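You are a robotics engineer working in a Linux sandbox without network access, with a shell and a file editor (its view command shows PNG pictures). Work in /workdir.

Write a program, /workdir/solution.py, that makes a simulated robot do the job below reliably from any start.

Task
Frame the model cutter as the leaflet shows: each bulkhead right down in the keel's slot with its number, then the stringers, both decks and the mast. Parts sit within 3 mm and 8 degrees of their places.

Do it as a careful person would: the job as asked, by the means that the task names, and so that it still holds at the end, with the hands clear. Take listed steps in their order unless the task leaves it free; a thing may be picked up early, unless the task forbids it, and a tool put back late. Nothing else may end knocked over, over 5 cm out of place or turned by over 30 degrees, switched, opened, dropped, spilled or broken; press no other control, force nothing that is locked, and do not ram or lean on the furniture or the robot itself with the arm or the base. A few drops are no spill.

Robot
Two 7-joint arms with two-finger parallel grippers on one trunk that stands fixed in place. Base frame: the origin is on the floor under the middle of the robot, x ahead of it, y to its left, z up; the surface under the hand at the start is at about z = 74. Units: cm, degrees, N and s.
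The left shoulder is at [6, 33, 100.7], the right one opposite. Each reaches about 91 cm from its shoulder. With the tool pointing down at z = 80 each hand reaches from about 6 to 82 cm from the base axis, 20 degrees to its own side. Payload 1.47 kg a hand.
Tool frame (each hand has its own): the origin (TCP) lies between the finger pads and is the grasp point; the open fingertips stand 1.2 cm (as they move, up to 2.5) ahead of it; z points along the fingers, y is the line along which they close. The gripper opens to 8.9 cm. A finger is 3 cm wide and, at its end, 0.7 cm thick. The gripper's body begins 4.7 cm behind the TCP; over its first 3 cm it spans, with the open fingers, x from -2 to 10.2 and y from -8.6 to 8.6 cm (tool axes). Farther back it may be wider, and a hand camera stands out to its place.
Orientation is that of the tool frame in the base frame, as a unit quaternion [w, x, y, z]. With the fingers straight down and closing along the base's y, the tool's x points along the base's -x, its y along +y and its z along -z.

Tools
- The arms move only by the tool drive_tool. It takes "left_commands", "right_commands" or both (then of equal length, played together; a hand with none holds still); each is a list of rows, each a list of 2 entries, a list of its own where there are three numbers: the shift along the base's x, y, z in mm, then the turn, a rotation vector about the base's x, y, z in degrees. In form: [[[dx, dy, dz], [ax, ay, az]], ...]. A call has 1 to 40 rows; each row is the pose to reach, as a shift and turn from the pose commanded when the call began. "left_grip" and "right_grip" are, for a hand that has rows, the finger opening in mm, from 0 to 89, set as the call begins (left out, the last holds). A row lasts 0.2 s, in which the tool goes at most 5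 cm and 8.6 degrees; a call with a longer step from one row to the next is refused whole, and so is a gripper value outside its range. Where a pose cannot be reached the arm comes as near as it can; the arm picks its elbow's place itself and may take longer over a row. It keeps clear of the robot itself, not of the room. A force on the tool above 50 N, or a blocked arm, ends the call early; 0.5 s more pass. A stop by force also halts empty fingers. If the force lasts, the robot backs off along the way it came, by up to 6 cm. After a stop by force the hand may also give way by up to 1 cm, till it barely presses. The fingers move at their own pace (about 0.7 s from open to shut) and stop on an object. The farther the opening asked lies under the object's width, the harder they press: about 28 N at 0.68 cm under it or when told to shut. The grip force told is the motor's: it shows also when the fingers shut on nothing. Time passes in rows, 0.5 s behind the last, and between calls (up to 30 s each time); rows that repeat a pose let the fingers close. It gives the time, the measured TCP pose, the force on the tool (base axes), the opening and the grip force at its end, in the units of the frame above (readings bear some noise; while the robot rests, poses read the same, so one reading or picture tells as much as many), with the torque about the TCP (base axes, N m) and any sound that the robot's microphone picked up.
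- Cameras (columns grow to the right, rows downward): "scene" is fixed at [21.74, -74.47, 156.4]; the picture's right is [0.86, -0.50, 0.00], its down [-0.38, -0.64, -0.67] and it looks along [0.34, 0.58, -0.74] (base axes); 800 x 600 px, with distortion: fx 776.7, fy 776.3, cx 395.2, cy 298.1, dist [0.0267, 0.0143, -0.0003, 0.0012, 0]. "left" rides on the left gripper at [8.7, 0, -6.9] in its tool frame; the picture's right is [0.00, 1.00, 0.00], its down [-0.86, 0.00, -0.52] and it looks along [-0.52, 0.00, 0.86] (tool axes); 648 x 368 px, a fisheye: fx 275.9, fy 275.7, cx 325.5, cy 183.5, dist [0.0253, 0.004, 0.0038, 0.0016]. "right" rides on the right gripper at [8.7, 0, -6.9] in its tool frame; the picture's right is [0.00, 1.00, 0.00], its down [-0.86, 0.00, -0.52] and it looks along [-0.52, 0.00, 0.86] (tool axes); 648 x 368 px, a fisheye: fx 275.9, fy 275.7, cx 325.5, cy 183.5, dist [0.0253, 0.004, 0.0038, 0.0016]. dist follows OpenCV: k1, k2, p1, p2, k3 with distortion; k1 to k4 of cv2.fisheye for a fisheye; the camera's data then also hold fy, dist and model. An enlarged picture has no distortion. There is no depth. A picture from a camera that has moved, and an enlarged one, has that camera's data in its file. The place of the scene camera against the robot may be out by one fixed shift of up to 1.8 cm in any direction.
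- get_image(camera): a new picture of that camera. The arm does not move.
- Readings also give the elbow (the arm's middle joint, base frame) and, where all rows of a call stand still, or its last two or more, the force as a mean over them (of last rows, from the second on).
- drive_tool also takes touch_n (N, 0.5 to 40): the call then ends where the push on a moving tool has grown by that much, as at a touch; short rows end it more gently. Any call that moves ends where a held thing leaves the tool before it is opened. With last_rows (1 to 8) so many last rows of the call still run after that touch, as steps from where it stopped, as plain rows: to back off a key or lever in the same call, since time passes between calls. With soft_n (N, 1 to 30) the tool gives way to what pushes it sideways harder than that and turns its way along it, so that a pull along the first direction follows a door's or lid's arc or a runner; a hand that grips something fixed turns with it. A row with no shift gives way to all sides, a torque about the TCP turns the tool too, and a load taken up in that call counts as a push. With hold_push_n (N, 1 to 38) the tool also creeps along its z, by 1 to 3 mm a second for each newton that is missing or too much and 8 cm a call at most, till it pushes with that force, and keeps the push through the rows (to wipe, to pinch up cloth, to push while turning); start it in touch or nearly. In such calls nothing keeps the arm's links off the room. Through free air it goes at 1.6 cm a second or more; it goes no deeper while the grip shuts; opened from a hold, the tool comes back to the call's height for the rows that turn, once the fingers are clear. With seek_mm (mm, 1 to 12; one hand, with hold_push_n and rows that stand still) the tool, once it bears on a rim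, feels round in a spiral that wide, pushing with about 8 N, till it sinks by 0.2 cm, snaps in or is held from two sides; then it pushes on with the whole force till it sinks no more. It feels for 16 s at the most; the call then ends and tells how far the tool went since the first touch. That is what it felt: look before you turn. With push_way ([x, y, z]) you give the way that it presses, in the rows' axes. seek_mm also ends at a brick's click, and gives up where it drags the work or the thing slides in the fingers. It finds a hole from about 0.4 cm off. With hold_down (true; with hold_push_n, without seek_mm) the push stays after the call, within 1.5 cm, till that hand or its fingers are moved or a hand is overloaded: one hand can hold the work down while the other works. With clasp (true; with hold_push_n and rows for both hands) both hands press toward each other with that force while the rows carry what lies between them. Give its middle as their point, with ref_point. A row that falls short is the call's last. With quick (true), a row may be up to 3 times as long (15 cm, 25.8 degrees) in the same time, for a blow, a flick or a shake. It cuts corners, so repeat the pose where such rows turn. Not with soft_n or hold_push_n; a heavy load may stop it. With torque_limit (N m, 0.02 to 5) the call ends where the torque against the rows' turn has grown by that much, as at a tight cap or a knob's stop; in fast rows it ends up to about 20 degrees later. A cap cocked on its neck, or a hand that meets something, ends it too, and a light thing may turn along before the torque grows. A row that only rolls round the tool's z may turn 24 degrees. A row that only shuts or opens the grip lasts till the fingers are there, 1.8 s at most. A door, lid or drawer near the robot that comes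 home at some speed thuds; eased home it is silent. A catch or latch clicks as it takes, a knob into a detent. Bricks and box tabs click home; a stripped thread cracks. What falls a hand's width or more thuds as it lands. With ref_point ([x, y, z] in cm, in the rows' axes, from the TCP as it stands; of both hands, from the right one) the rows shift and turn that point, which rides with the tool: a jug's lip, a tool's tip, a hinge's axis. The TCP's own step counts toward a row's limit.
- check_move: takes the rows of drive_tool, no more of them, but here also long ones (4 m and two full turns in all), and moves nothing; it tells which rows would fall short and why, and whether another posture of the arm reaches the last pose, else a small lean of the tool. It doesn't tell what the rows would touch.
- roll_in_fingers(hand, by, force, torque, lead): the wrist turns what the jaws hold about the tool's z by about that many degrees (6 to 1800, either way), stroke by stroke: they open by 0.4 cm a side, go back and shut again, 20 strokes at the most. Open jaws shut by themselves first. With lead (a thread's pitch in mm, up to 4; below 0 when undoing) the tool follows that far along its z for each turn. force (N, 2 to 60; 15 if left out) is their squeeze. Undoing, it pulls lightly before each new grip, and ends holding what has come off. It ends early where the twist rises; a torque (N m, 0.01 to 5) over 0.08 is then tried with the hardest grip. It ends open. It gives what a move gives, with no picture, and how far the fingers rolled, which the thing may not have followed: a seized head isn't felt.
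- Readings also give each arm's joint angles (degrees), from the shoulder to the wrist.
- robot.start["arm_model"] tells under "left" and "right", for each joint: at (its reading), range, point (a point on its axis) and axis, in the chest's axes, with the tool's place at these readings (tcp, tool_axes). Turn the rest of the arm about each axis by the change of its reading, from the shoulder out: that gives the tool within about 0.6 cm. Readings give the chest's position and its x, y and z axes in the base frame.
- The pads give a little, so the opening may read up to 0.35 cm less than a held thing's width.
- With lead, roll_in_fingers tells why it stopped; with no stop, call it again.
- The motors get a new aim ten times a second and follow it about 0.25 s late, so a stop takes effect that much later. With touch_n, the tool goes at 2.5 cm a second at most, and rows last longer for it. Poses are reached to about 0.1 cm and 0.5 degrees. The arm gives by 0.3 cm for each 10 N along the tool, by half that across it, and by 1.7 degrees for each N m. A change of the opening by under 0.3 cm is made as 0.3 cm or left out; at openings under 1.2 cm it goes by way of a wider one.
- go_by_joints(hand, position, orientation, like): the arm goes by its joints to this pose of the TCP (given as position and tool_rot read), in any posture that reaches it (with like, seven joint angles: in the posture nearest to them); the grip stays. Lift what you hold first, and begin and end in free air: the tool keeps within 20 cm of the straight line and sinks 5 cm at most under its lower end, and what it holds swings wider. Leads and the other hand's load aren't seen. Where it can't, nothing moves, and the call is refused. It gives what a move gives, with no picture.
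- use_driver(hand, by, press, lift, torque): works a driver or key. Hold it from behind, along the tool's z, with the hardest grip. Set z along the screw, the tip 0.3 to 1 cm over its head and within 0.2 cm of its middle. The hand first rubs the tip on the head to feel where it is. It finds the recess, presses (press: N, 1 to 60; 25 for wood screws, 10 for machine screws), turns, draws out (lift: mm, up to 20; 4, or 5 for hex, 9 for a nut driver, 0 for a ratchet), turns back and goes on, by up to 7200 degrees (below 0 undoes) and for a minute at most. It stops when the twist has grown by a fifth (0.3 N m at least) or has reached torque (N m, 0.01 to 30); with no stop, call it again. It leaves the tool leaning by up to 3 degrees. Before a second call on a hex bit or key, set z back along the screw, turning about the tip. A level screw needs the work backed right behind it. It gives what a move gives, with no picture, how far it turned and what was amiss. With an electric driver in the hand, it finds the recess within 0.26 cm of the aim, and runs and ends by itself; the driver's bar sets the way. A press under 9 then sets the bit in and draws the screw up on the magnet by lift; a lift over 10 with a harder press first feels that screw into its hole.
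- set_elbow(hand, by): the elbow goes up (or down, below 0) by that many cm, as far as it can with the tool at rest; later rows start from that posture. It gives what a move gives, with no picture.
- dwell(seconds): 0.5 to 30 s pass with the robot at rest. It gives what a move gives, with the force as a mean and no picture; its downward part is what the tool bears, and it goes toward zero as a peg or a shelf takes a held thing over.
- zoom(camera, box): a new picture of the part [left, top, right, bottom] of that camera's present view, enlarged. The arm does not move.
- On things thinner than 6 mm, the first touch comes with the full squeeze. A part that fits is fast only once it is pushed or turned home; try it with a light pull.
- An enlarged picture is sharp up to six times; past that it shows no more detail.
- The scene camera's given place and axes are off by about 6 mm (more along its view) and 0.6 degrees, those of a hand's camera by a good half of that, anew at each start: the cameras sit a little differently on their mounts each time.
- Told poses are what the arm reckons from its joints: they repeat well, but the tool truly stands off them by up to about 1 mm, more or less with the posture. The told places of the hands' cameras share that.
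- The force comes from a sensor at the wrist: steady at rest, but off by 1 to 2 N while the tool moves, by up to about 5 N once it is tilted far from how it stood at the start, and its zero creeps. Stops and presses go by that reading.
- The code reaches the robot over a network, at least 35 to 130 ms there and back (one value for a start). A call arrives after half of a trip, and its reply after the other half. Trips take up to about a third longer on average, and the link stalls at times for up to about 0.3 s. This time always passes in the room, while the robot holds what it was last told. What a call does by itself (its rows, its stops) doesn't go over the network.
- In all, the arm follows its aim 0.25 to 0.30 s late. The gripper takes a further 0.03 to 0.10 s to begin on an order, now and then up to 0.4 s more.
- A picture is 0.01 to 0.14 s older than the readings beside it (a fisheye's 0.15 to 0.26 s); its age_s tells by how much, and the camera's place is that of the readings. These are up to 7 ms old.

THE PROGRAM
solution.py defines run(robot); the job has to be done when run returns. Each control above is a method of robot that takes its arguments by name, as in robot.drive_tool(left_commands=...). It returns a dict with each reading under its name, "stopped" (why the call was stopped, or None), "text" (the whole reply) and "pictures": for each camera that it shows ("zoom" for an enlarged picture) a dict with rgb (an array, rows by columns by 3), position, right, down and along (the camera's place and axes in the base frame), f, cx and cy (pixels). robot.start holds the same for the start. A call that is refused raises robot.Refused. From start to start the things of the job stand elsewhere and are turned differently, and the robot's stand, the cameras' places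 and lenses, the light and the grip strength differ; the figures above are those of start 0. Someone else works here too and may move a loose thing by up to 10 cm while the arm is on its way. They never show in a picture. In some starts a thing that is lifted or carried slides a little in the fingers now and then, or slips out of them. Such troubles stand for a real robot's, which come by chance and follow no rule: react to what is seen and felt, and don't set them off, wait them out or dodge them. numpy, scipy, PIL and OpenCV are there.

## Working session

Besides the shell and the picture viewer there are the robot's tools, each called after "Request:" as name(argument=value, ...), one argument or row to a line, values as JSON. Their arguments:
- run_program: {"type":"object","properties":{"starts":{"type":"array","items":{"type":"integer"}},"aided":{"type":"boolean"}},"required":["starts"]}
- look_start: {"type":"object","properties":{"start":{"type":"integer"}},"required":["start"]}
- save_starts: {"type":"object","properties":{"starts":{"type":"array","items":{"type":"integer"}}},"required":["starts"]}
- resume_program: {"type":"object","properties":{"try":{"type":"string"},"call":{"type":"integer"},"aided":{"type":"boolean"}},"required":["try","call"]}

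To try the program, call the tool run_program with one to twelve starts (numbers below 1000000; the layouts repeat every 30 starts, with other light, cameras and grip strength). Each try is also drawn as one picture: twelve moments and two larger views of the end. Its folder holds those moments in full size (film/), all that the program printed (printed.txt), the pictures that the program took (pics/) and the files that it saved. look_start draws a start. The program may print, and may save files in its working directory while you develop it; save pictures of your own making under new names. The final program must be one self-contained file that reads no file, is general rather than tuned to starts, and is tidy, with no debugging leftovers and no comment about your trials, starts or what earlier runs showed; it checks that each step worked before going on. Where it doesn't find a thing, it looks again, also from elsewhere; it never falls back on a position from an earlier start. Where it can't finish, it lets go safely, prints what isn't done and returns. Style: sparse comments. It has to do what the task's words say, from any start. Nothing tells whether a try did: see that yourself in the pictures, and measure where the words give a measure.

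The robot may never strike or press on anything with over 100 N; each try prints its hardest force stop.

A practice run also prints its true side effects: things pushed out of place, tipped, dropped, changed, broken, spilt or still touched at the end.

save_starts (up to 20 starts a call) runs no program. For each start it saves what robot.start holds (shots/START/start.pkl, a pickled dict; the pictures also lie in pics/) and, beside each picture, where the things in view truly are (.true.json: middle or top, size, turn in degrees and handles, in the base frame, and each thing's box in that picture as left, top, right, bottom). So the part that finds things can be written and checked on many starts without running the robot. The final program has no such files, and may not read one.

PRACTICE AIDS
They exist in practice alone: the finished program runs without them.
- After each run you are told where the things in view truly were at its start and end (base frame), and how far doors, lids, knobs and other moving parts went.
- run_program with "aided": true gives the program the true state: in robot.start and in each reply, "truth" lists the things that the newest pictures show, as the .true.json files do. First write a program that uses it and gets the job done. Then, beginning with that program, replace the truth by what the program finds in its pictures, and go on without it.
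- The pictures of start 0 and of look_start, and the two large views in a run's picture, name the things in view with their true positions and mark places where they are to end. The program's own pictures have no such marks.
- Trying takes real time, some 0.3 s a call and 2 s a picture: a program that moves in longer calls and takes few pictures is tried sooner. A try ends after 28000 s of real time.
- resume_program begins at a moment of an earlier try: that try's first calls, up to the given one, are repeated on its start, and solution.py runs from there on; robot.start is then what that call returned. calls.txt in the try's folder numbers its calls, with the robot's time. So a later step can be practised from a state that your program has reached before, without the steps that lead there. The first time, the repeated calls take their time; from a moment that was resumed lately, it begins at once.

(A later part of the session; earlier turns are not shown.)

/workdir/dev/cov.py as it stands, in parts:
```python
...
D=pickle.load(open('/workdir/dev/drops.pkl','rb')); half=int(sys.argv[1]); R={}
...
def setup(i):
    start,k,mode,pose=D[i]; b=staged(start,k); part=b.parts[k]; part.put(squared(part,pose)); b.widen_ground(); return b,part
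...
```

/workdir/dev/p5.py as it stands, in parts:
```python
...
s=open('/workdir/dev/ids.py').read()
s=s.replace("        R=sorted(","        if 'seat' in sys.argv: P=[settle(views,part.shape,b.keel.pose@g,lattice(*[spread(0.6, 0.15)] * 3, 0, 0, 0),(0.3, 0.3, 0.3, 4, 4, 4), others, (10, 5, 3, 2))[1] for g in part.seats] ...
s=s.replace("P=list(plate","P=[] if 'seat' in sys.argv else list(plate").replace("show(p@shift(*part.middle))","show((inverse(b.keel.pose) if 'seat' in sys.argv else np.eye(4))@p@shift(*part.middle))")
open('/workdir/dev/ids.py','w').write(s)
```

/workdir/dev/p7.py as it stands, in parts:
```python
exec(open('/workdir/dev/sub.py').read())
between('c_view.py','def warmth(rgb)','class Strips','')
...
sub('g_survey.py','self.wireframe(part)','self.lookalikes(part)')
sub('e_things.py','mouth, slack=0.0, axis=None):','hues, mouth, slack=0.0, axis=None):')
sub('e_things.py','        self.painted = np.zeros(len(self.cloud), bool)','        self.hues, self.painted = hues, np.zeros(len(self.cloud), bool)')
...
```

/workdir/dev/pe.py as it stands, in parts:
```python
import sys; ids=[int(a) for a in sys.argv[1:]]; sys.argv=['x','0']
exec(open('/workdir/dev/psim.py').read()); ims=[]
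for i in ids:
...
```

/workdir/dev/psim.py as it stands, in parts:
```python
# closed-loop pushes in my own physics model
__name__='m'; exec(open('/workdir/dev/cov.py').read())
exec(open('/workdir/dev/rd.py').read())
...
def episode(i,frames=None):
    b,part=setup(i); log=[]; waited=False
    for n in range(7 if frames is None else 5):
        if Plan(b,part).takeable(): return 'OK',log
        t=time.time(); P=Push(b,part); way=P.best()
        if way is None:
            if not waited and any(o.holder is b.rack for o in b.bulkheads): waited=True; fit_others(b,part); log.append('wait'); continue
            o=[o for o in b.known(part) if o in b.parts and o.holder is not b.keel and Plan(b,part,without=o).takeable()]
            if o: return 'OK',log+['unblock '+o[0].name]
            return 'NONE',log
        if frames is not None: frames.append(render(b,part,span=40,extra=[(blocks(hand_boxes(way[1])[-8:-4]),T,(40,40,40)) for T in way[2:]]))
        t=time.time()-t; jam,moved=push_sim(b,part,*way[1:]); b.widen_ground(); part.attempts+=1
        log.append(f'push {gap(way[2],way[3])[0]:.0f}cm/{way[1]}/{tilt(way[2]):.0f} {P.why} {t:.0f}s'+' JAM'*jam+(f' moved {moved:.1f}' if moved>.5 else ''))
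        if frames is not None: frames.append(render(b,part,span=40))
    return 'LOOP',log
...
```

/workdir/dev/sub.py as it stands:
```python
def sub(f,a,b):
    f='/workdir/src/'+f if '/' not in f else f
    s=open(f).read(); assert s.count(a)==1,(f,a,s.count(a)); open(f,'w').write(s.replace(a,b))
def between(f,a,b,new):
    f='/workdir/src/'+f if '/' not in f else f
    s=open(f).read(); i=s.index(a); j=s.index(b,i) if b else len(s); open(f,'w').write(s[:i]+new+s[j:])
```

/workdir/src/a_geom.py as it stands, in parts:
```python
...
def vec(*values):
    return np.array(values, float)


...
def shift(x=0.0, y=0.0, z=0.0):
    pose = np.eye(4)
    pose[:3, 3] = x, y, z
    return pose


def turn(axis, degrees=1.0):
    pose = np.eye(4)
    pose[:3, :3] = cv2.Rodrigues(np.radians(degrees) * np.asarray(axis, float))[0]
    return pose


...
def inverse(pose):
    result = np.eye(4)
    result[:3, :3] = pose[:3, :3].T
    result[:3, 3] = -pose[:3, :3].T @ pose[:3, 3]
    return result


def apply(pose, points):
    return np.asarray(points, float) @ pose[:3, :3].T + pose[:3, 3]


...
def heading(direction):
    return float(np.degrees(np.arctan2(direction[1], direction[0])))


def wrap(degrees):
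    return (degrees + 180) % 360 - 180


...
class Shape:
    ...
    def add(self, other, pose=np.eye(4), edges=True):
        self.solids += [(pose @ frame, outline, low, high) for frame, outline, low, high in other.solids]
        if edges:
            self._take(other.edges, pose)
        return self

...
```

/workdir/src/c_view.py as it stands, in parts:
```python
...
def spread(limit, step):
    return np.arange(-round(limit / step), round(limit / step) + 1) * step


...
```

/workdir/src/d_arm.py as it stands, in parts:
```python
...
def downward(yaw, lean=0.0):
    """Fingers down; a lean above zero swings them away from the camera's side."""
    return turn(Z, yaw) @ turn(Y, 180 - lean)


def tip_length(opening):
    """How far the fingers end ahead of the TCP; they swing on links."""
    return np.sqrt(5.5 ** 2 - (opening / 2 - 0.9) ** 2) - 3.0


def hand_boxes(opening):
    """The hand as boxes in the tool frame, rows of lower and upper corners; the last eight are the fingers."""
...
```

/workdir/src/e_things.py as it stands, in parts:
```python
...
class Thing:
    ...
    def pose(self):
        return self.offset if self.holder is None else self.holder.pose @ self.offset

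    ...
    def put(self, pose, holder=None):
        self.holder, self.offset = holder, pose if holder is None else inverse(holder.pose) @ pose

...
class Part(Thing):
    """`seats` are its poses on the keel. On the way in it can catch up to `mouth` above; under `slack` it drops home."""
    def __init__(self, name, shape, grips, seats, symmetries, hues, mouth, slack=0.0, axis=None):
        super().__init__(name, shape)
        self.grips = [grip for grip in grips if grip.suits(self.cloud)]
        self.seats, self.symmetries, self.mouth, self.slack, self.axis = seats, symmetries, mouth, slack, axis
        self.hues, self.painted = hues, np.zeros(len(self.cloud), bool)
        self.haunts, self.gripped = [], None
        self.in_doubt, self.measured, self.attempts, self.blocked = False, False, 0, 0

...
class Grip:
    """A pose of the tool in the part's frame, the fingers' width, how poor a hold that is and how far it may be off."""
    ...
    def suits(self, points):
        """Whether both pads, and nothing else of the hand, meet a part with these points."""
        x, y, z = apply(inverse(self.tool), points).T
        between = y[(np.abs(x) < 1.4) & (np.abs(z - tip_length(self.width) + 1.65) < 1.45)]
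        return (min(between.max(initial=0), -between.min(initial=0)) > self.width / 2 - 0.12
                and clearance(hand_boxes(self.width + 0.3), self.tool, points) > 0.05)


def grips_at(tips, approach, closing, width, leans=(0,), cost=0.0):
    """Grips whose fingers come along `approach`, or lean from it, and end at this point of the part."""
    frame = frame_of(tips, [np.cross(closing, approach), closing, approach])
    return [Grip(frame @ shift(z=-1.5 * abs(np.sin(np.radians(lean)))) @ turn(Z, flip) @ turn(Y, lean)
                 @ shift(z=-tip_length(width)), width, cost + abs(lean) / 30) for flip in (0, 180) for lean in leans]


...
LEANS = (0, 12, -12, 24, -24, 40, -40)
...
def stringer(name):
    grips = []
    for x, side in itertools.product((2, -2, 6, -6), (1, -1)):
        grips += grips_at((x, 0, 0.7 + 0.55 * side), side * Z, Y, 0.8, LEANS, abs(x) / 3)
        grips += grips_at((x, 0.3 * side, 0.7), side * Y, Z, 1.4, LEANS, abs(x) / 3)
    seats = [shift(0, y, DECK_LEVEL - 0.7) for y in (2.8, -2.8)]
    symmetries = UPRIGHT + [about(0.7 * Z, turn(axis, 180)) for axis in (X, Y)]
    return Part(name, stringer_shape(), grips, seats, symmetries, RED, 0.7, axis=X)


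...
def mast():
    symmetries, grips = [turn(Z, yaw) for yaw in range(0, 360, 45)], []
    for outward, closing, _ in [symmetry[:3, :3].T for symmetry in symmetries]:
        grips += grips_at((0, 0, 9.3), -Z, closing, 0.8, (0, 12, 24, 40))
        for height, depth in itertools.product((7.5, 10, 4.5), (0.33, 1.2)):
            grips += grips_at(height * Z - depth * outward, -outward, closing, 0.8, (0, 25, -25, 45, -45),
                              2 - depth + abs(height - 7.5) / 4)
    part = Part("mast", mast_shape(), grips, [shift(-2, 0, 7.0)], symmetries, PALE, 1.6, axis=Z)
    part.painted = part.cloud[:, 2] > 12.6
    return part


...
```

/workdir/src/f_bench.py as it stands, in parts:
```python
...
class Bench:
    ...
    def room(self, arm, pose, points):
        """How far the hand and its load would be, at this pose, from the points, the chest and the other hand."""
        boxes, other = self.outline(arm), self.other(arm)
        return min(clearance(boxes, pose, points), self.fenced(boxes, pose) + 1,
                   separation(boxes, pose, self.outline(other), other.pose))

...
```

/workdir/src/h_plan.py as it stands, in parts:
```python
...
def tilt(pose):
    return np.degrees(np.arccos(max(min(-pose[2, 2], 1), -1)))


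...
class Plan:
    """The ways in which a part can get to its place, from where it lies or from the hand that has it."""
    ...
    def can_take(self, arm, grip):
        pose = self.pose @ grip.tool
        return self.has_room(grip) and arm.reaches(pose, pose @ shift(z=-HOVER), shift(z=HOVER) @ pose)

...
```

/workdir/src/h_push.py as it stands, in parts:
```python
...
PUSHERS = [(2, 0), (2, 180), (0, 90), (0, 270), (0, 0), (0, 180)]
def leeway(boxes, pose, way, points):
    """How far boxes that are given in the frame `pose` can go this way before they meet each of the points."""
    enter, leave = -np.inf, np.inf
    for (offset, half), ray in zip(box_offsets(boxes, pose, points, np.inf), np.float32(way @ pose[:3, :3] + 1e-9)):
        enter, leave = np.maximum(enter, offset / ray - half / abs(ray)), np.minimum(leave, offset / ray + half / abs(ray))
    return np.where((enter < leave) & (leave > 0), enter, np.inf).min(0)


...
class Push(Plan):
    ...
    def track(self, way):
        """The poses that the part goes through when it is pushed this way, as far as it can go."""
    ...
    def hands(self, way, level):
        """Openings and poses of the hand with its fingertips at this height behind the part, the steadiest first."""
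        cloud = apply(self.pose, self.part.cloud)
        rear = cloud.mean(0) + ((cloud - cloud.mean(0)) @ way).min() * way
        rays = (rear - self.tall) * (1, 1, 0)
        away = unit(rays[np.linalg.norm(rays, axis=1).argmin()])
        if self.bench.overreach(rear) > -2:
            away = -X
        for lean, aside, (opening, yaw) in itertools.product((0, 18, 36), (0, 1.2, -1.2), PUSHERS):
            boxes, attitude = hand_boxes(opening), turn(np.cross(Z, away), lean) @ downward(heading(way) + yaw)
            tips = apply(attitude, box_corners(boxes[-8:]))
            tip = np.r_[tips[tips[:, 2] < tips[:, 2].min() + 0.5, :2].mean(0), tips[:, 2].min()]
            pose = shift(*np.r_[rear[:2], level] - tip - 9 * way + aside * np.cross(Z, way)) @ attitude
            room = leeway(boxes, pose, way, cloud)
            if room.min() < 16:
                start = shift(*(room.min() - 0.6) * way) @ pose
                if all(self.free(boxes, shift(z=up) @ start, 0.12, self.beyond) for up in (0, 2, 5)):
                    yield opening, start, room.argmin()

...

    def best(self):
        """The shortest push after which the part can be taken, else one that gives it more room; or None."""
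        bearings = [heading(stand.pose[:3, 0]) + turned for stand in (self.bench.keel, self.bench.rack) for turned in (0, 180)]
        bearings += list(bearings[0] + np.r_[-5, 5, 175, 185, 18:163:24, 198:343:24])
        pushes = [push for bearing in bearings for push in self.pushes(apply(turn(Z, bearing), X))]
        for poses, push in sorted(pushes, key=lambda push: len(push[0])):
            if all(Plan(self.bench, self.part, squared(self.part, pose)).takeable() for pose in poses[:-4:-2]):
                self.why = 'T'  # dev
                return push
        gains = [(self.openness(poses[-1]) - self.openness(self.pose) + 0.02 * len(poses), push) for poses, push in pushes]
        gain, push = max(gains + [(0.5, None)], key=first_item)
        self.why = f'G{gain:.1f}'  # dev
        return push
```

View /workdir/dev/m_a.png

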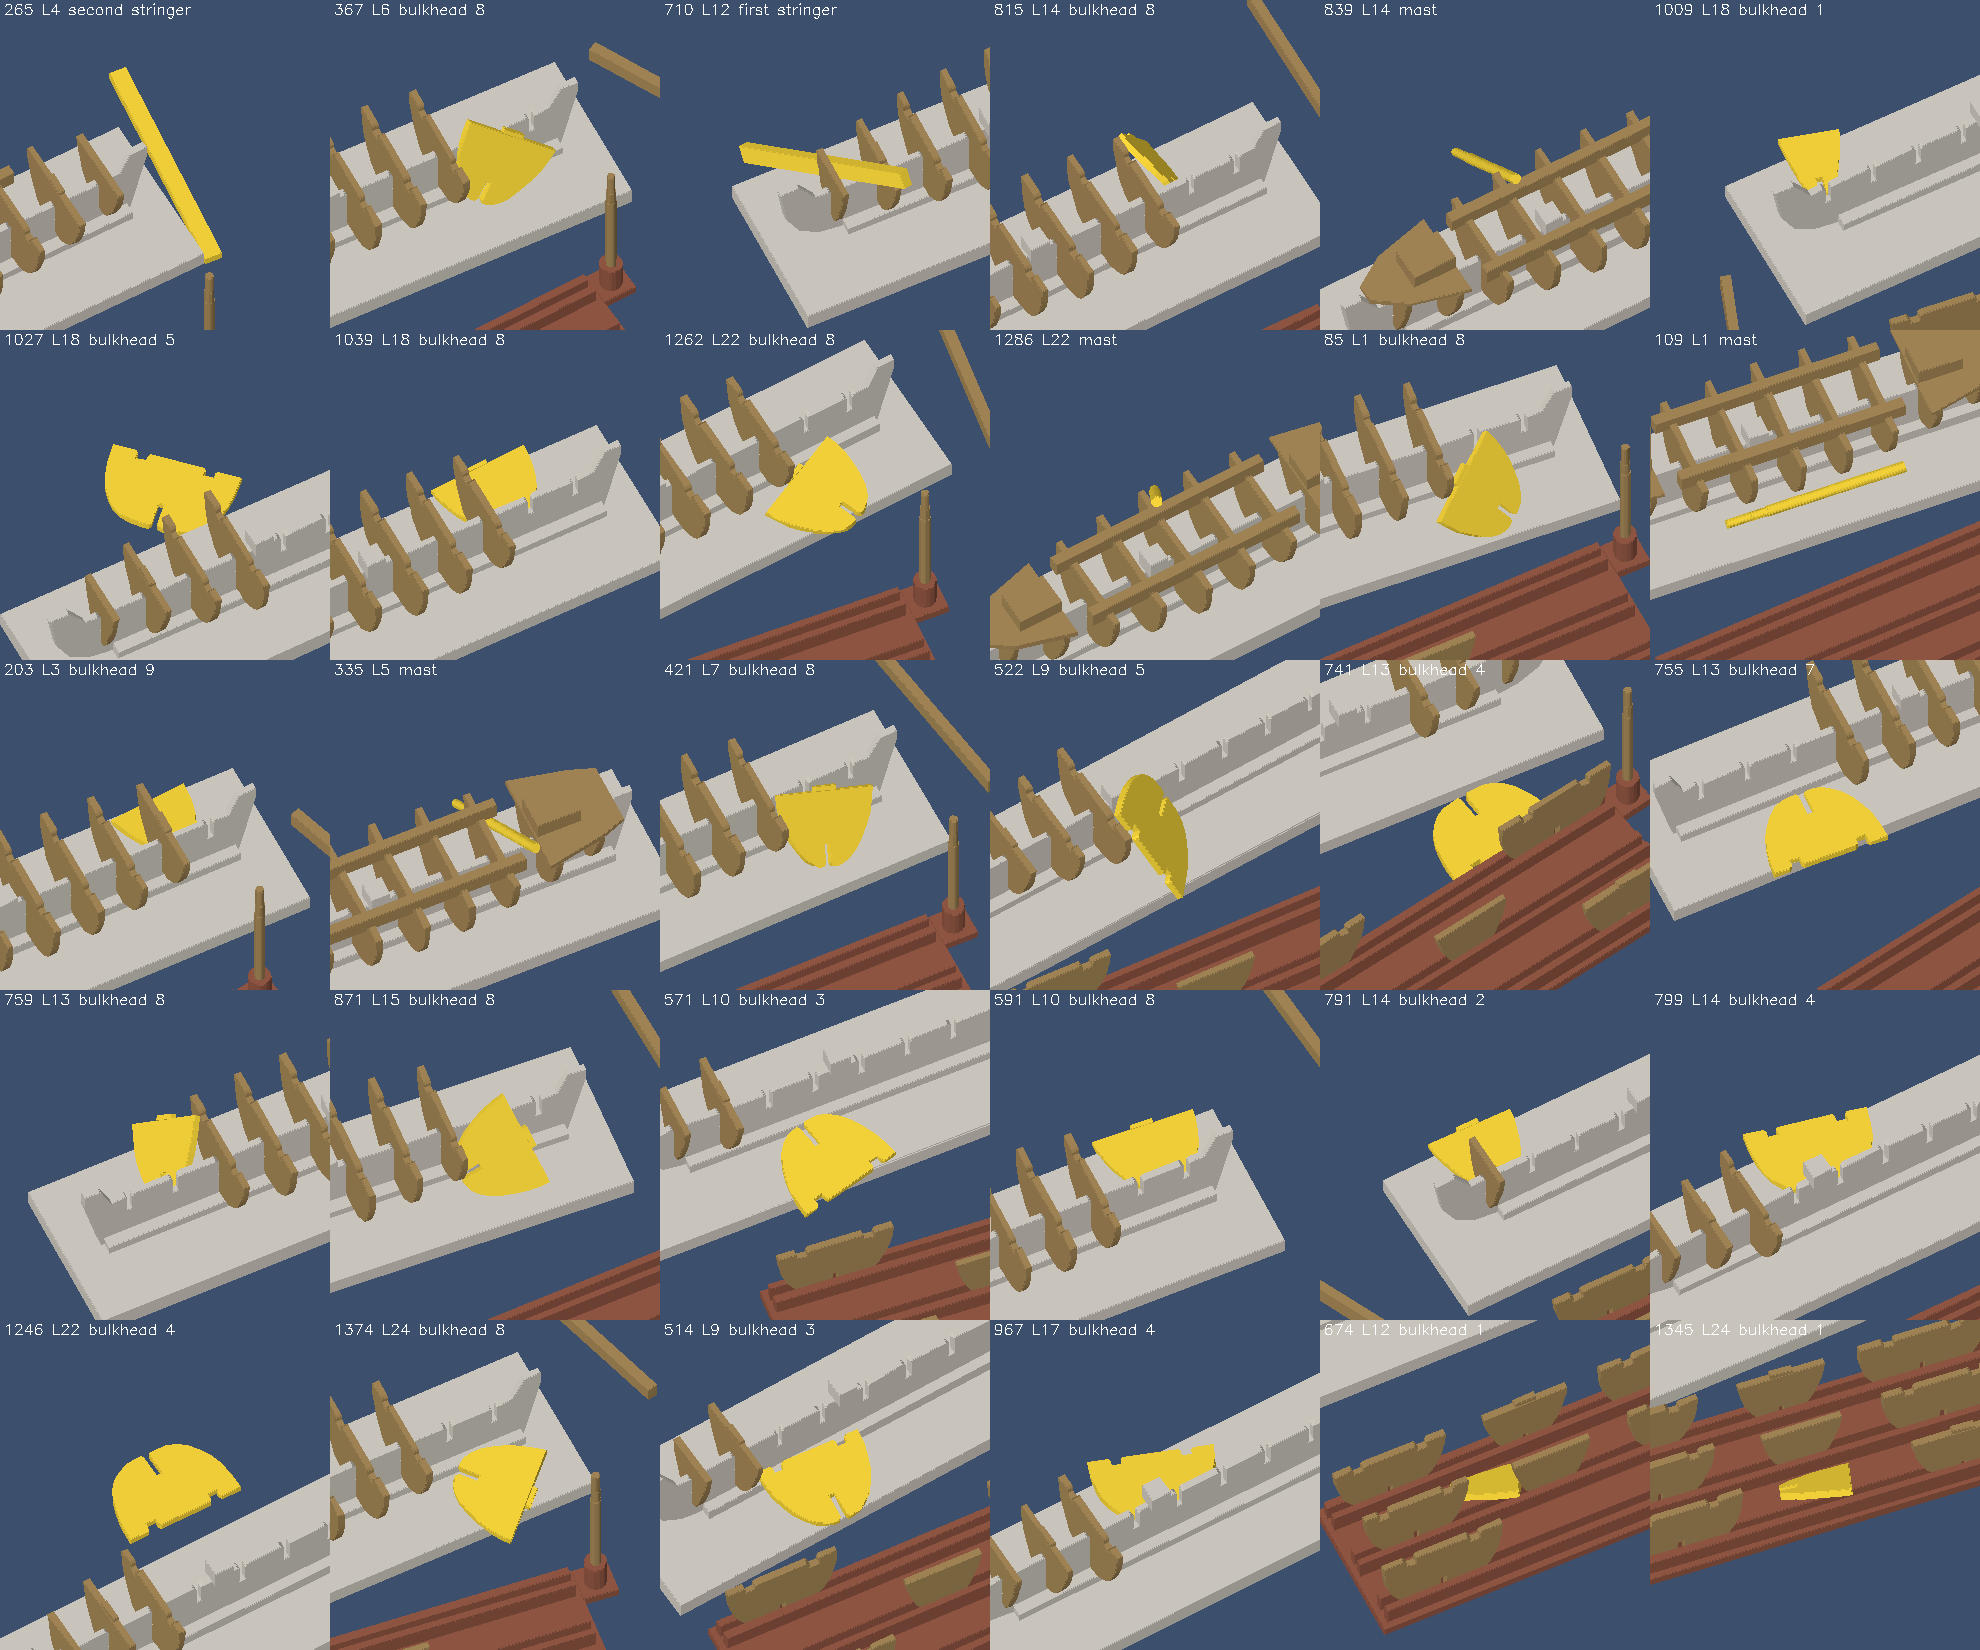

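View /workdir/dev/m.png

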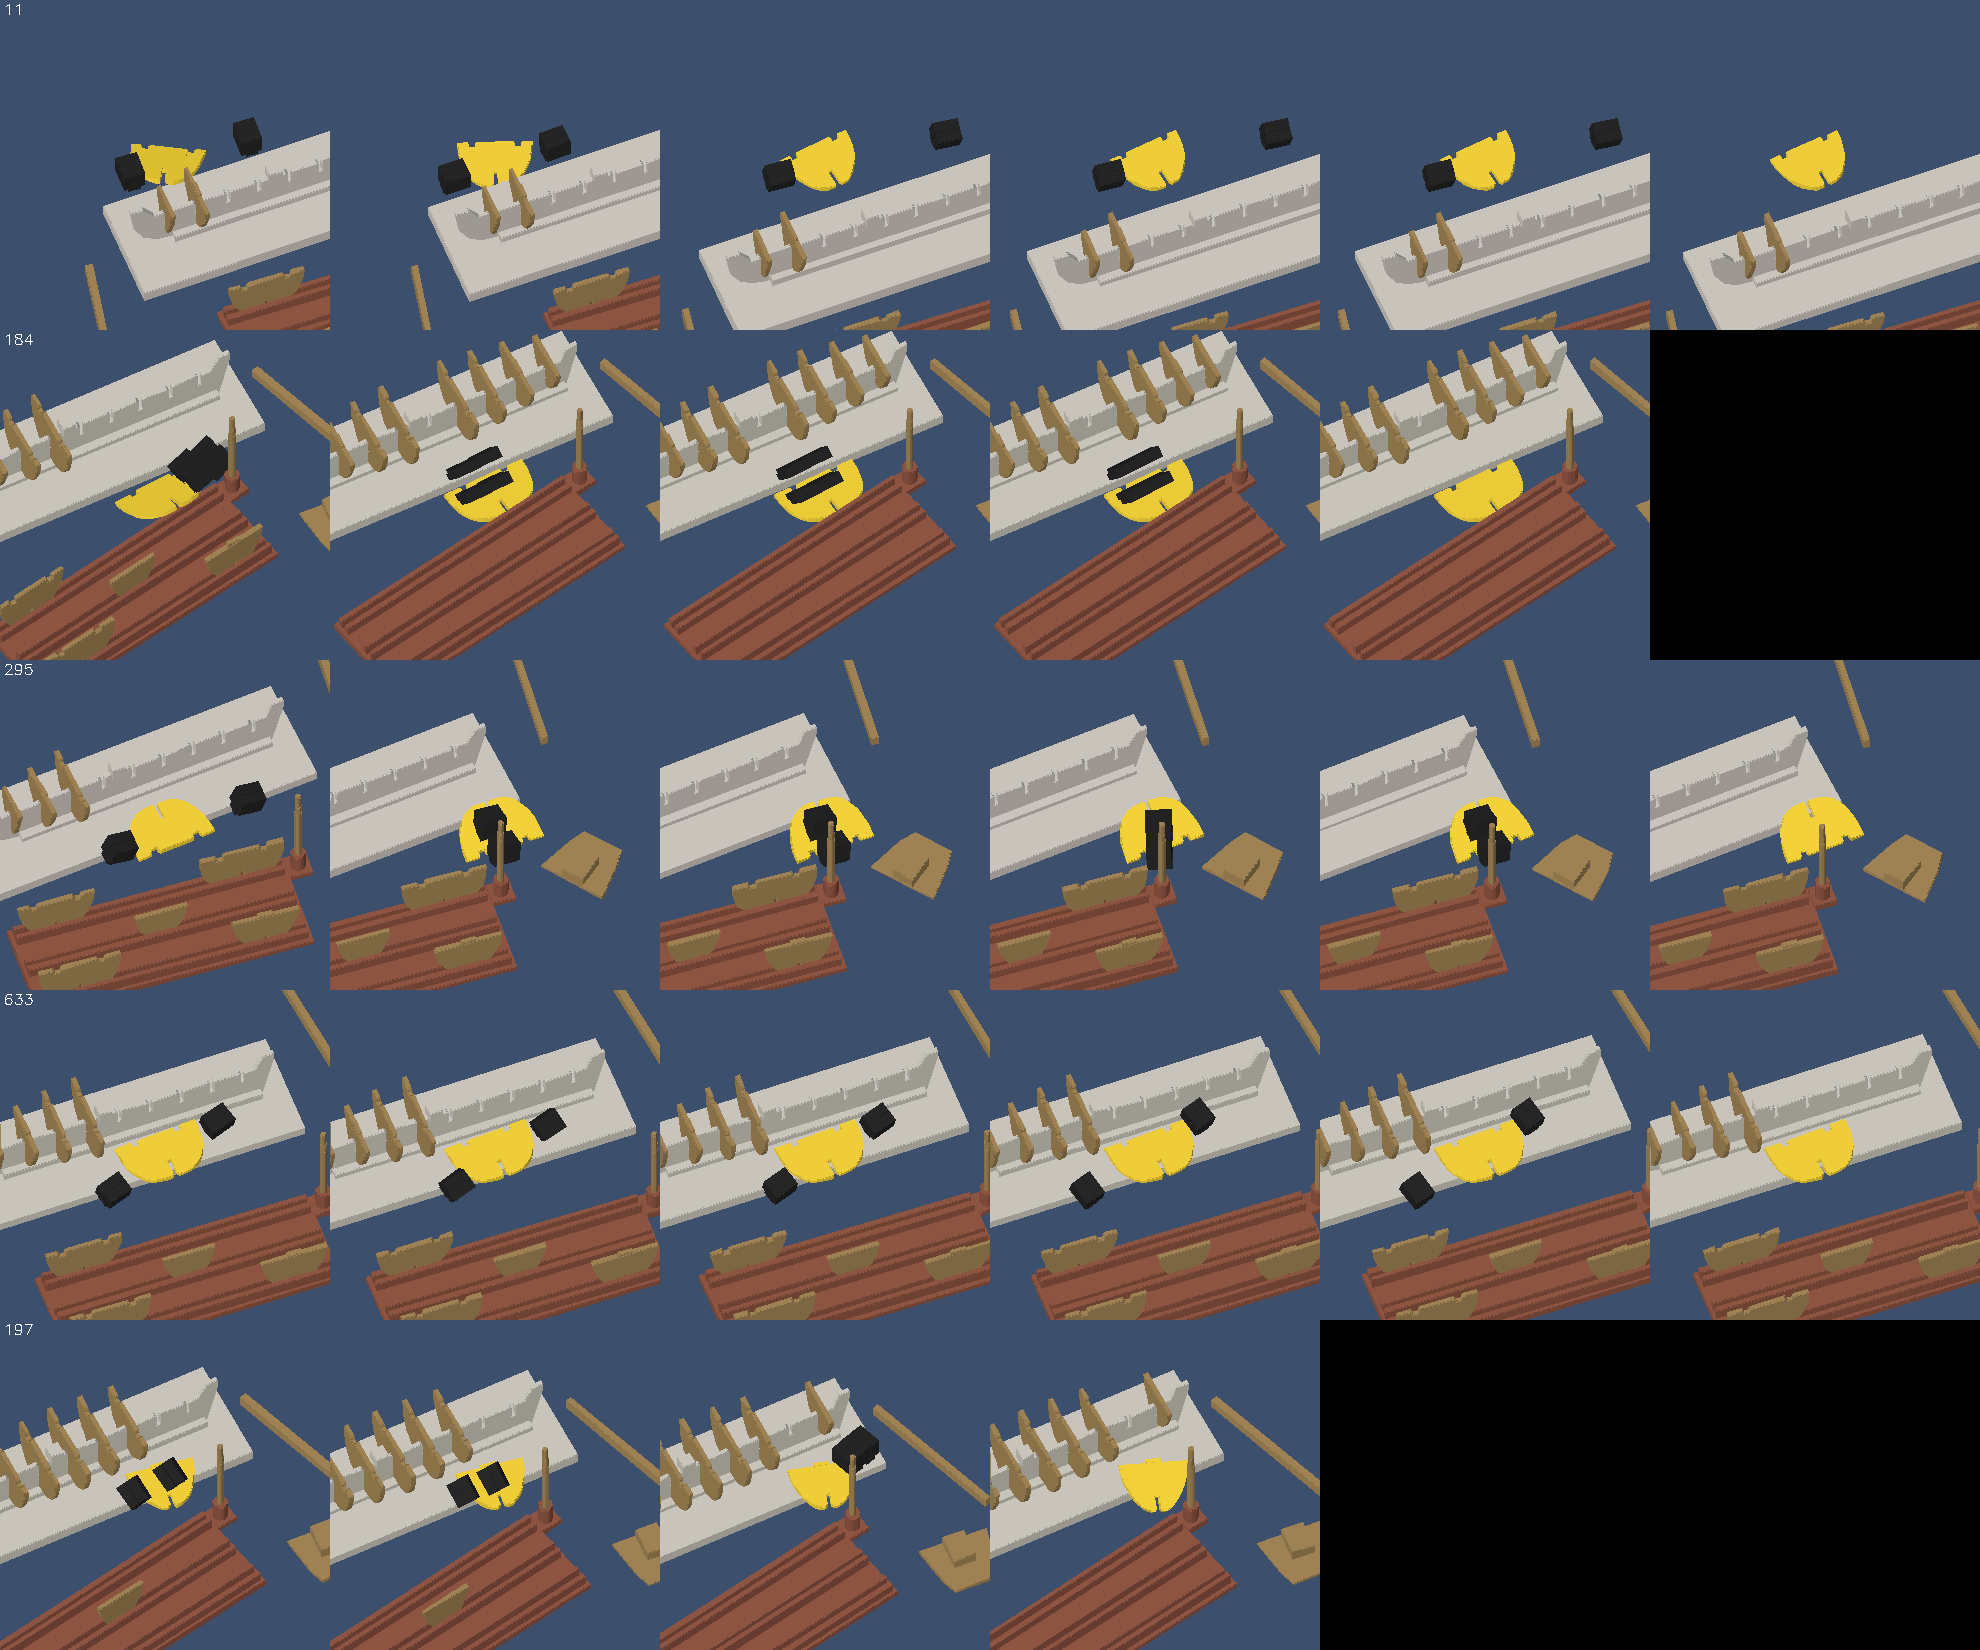

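```bash
cd /workdir; cat > dev/gx.py <<'E'
__name__='m'; exec(open('/workdir/dev/cov.py').read())
def clear_rack(b):
    for o in b.bulkheads:
        if o.holder is b.rack: o.put(b.keel.pose@o.seats[0],b.keel)
def fg(shape,middle,step,depths,asides):
    frame, outline, low, high = shape.solids[0]
    hull, grips = cv2.convexHull(np.float32(outline)), []
    for angle, aside in itertools.product(range(0, 360, step), asides):
        across, inward, normal = (frame @ turn(Z, angle))[:3, :3].T
        line = middle + aside * across + spread(7, 0.05)[:, None] * inward
        line = line[[cv2.pointPolygonTest(hull, point, False) >= 0 for point in apply(inverse(frame), line)[:, :2]]]
        for depth in depths:
            if 0.05 * len(line) > depth + 0.3: grips += grips_at(line[0] + depth * inward, inward, normal, high - low)
    return grips
def skewed(gs,a):
    return [Grip(g.tool@shift(z=tip_length(g.width)-.5)@turn(X,s*a)@shift(z=.5-tip_length(g.width)),g.width+np.radians(a)*1.0) for g in gs for s in (1,-1)]
X_={}
def extra(part):
    if part.name not in X_:
        E={}
        if 'bulk' in part.name:
            E['shallow']=[g for g in fg(part.shape,vec(0,0,-2.7),15,(1.0,),(0,1.3,-1.3,2.6,-2.6,3.9,-3.9)) if g.suits(part.cloud)]
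            E['skewface']=skewed([g for g in E['shallow']],20)
        elif 'str' in part.name:
            E['ends']=[g for x in (0,4,-4,8.2,-8.2,9.5,-9.5) for side in (1,-1) for g in grips_at((x,0,.7+.4*side),side*Z,Y,.8,LEANS)+grips_at((x,.2*side,.7),side*Y,Z,1.4,LEANS)]
            E['axial']=[g for e in (1,-1) for c,w in ((Y,.8),(Z,1.4)) for g in grips_at((e*7.5,0,.7),-e*X,c,w,(0,25,-25))]
            E['skewrod']=skewed(part.grips,20)
        elif 'mast' in part.name:
            E['ends']=[g for s in [turn(Z,y) for y in range(0,360,15)] for h in (1,2.5,6,9,11) for g in grips_at(h*Z-.3*s[:3,0],-s[:3,0],s[:3,1],.8,(0,25,-25,45,-45))]
            E['axial']=[g for s in part.symmetries for g in grips_at((0,0,2.3),Z,s[:3,1],.8,(0,24,40))]
        X_[part.name]=E
    return X_[part.name]
def ok(b,part,grips,lim):
    P=Plan(b,part); return any(P.can_take(a,g) for g in grips if tilt(P.pose@g.tool)<lim for a in b.arms)
for i in only:
    if D[i][0]%2!=half: continue
    b,part=setup(i); r=set()
    for later in (0,1):
        if later: clear_rack(b)
        if ok(b,part,part.grips,62): r.add('NOW')
        if ok(b,part,part.grips,76): r.add('tilt')
        for n,G in extra(part).items():
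            if ok(b,part,G,62): r.add(n)
            elif ok(b,part,G,76): r.add(n+'+tilt')
    print(i,part.name[-4:] if D[i][1]>8 else 'bulk',','.join(sorted(r)) or '-',flush=True)
E
export OMP_NUM_THREADS=1 OPENBLAS_NUM_THREADS=1; (nohup python dev/gx.py 0 1 > dev/g0.txt 2>&1 &); timeout 570 python dev/gx.py 1 1 > dev/g1.txt 2>&1; cat dev/g0.txt dev/g1.txt | cut -d' ' -f2- | sort | uniq -c
```

```text
    246 bulk -
      2 bulk shallow+tilt,skewface
      7 bulk shallow,skewface
     27 bulk skewface
      5 deck -
     13 mast -
      2 mast axial,ends
      7 mast ends
      6 nger -
      2 nger axial,ends,skewrod
      2 nger ends
      2 nger ends,skewrod
```

```bash
cd /workdir; python - <<'E'
exec(open('dev/sub.py').read())
sub('e_things.py','itertools.product((2, -2, 6, -6), (1, -1))','itertools.product((2, -2, 6, -6, 9, -9), (1, -1))')
between('e_things.py','    symmetries, grips = [turn(Z, yaw) for yaw in range(0, 360, 45)], []','    part = Part("mast"','''    symmetries, grips = [turn(Z, yaw) for yaw in range(0, 360, 45)], []
    for outward, closing, _ in [turn(Z, yaw)[:3, :3].T for yaw in np.arange(0, 360, 22.5)]:
        grips += grips_at((0, 0, 9.3), -Z, closing, 0.8, (0, 12, 24, 40))
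        for height, depth in itertools.product((7.5, 10, 4.5, 1.5), (0.3, 1.2)):
            grips += grips_at(height * Z - depth * outward, -outward, closing, 0.8, (0, 25, -25, 45, -45),
                              2 - depth + abs(height - 7.5) / 4)
''')
sub('e_things.py','self.haunts, self.gripped = [], None','self.haunts, self.pushed, self.gripped = [], [], None')
sub('h_push.py','''            if room.min() < 16:
''','''            if room.min() < 16 and leeway(boxes, shift(z=0.2) @ pose, way, cloud).min() < room.min() + 0.25:
''')
sub('h_push.py','''        for lean, aside, (opening, yaw) in itertools.product((0, 18, 36), (0, 1.2, -1.2), PUSHERS):
            boxes, attitude = hand_boxes(opening), turn(np.cross(Z, away), lean) @ downward(heading(way) + yaw)
''','''        roll = way * np.sign(np.cross(Z, away) @ way)
        leans = [np.eye(4)] + [turn(axis, lean) for lean in (16, 32, 48) for axis in (roll, np.cross(Z, away))]
        for lean, aside, (opening, yaw) in itertools.product(leans, (0, 1.2, -1.2), PUSHERS):
            boxes, attitude = hand_boxes(opening), lean @ downward(heading(way) + yaw)
''')
sub('h_push.py','''        pushes = [push for bearing in bearings for push in self.pushes(apply(turn(Z, bearing), X))]
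''','''        tried = [bearing for centre, bearing in self.part.pushed if np.linalg.norm(centre - self.part.centre) < 1.5]
        bearings = [bearing for bearing in bearings if all(abs(wrap(bearing - old)) > 20 for old in tried)]
        pushes = [push for bearing in bearings for push in self.pushes(apply(turn(Z, bearing), X))]
        self.count = len(pushes), sum(len(self.track(apply(turn(Z, b), X))) > 3 for b in bearings)  # dev
''')
sub('h_push.py','def best(self):','def best(self, least):')
sub('h_push.py','[(0.5, None)]','[(least, None)]')
sub('/workdir/dev/psim.py',"way=P.best()","way=P.best(.5 if not waited and any(o.holder is b.rack for o in b.bulkheads) else -2)")
sub('/workdir/dev/psim.py',"t=time.time()-t; jam","part.pushed.append((part.centre,heading((way[3]-way[2])[:3,3]))); t=time.time()-t; jam")
sub('/workdir/dev/psim.py',"log=[]; waited","part.pushed=[]; log=[]; waited")
sub('/workdir/dev/psim.py',"return 'NONE',log","return 'NONE',log+[P.count]")
sub('/workdir/dev/psim.py',"7 if frames is None","9 if frames is None")
E
export OMP_NUM_THREADS=1 OPENBLAS_NUM_THREADS=1; (nohup python dev/psim.py 0 3 > dev/o0.txt 2>&1 &); (nohup python dev/psim.py 1 3 > dev/o1.txt 2>&1 &); sleep 575
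```

```text
(no output)
```

```bash
cd /workdir; sleep 560; cat dev/o0.txt dev/o1.txt | cut -d' ' -f2 | sort | uniq -c; cat dev/o0.txt dev/o1.txt | grep -v " OK " | tr -d "'[]," | sed 's/push //g; s/ [0-9]*s / /g'
```

```text
      2 LOOP
     34 NONE
     52 OK
11 NONE 15cm/0/0 G2.1 wait (0 4) (0 2 hover)
35 NONE 3cm/0/16 T 3cm/0/16 T 3cm/0/16 G0.7 2cm/2/16 G-0.2 (0 11) (0 8 hover)
140 LOOP 2cm/2/0 T 2cm/2/0 T 2cm/2/0 T 2cm/0/0 T 2cm/2/0 T 2cm/2/0 T 2cm/2/0 T 2cm/2/0 T 2cm/0/0 T (2 7 lift)
243 NONE 12cm/0/0 G1.1 17cm/0/16 G3.0 wait (0 4) (4 4 hover)
265 NONE (0 8) (4 10 way)
367 NONE wait (0 0) (6 7 hover)
571 NONE wait 3cm/0/48 G2.5 10cm/0/48 G-1.1 JAM 4cm/0/32 G0.4 (0 15) (10 2 hover)
591 NONE 3cm/0/0 G0.7 wait 2cm/0/0 G0.9 2cm/0/16 G-1.4 (0 14) (10 7 hover)
791 NONE 2cm/0/0 G1.3 wait (0 10) (14 1 hover)
799 NONE 4cm/0/0 G0.9 wait (0 19) (14 3 hover)
808 NONE 7cm/0/32 T JAM 23cm/0/0 G2.4 wait 2cm/0/48 G0.3 (0 9) (14 6 lift)
815 NONE wait (0 13) (14 7 hover)
1009 NONE wait (0 19) (18 0 way)
1027 NONE wait (0 12) (18 4 hover)
1039 NONE wait (0 12) (18 7 hover)
1153 NONE 2cm/0/32 G2.3 6cm/0/0 G0.9 4cm/0/0 G0.3 6cm/0/0 G0.1 (0 10) (20 8 way)
1246 NONE 10cm/0/16 G2.7 wait 2cm/0/16 G0.1 (0 5) (22 3 way)
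85 NONE wait (0 7) (1 7 way)
109 NONE (0 22) (1 13 way)
184 NONE 3cm/0/32 G1.9 wait 2cm/0/16 G0.1 (0 0) (3 4 lift)
197 NONE 3cm/0/32 G2.2 wait 2cm/0/0 G-0.7 2cm/0/48 G0.8 (0 16) (3 7 way)
203 NONE 5cm/0/16 G-0.2 2cm/0/16 G0.4 (0 9) (3 8 hover)
335 NONE (0 0) (5 13 hover)
416 NONE 10cm/0/32 T JAM 23cm/0/16 G2.3 wait 3cm/0/16 G0.2 2cm/0/16 G-0.6 2cm/0/16 G0.6 2cm/0/16 G-1.2 (0 2) (7 6 lift)
421 NONE wait (0 8) (7 7 way)
514 NONE 2cm/0/32 G0.5 wait (0 13) (9 2 way)
522 NONE wait (0 0) (9 4 way)
633 NONE 3cm/0/0 G0.9 16cm/0/16 G3.3 JAM wait 2cm/0/32 G1.5 JAM 2cm/0/0 G-1.4 (0 7) (11 4 way)
741 NONE wait (0 4) (13 3 way)
755 NONE wait 2cm/0/0 G-1.2 (0 11) (13 6 hover)
759 NONE wait 1cm/0/16 G-1.4 (0 8) (13 7 hover)
871 NONE wait (0 0) (15 7 hover)
967 NONE 4cm/0/16 G0.9 wait (0 15) (17 3 hover)
1207 NONE 2cm/0/0 G0.5 wait (0 11) (21 7 hover)
1304 LOOP 4cm/0/0 T JAM 3cm/0/0 T JAM 2cm/0/0 T JAM 3cm/0/32 T 3cm/0/0 T JAM 3cm/0/16 T JAM 3cm/0/0 T JAM 4cm/0/0 T 3cm/0/0 T JAM (23 4 lift)
1435 NONE 2cm/0/16 T 2cm/0/48 G2.1 3cm/0/0 G1.0 3cm/0/0 G-0.0 (0 11) (25 8 hover)
```

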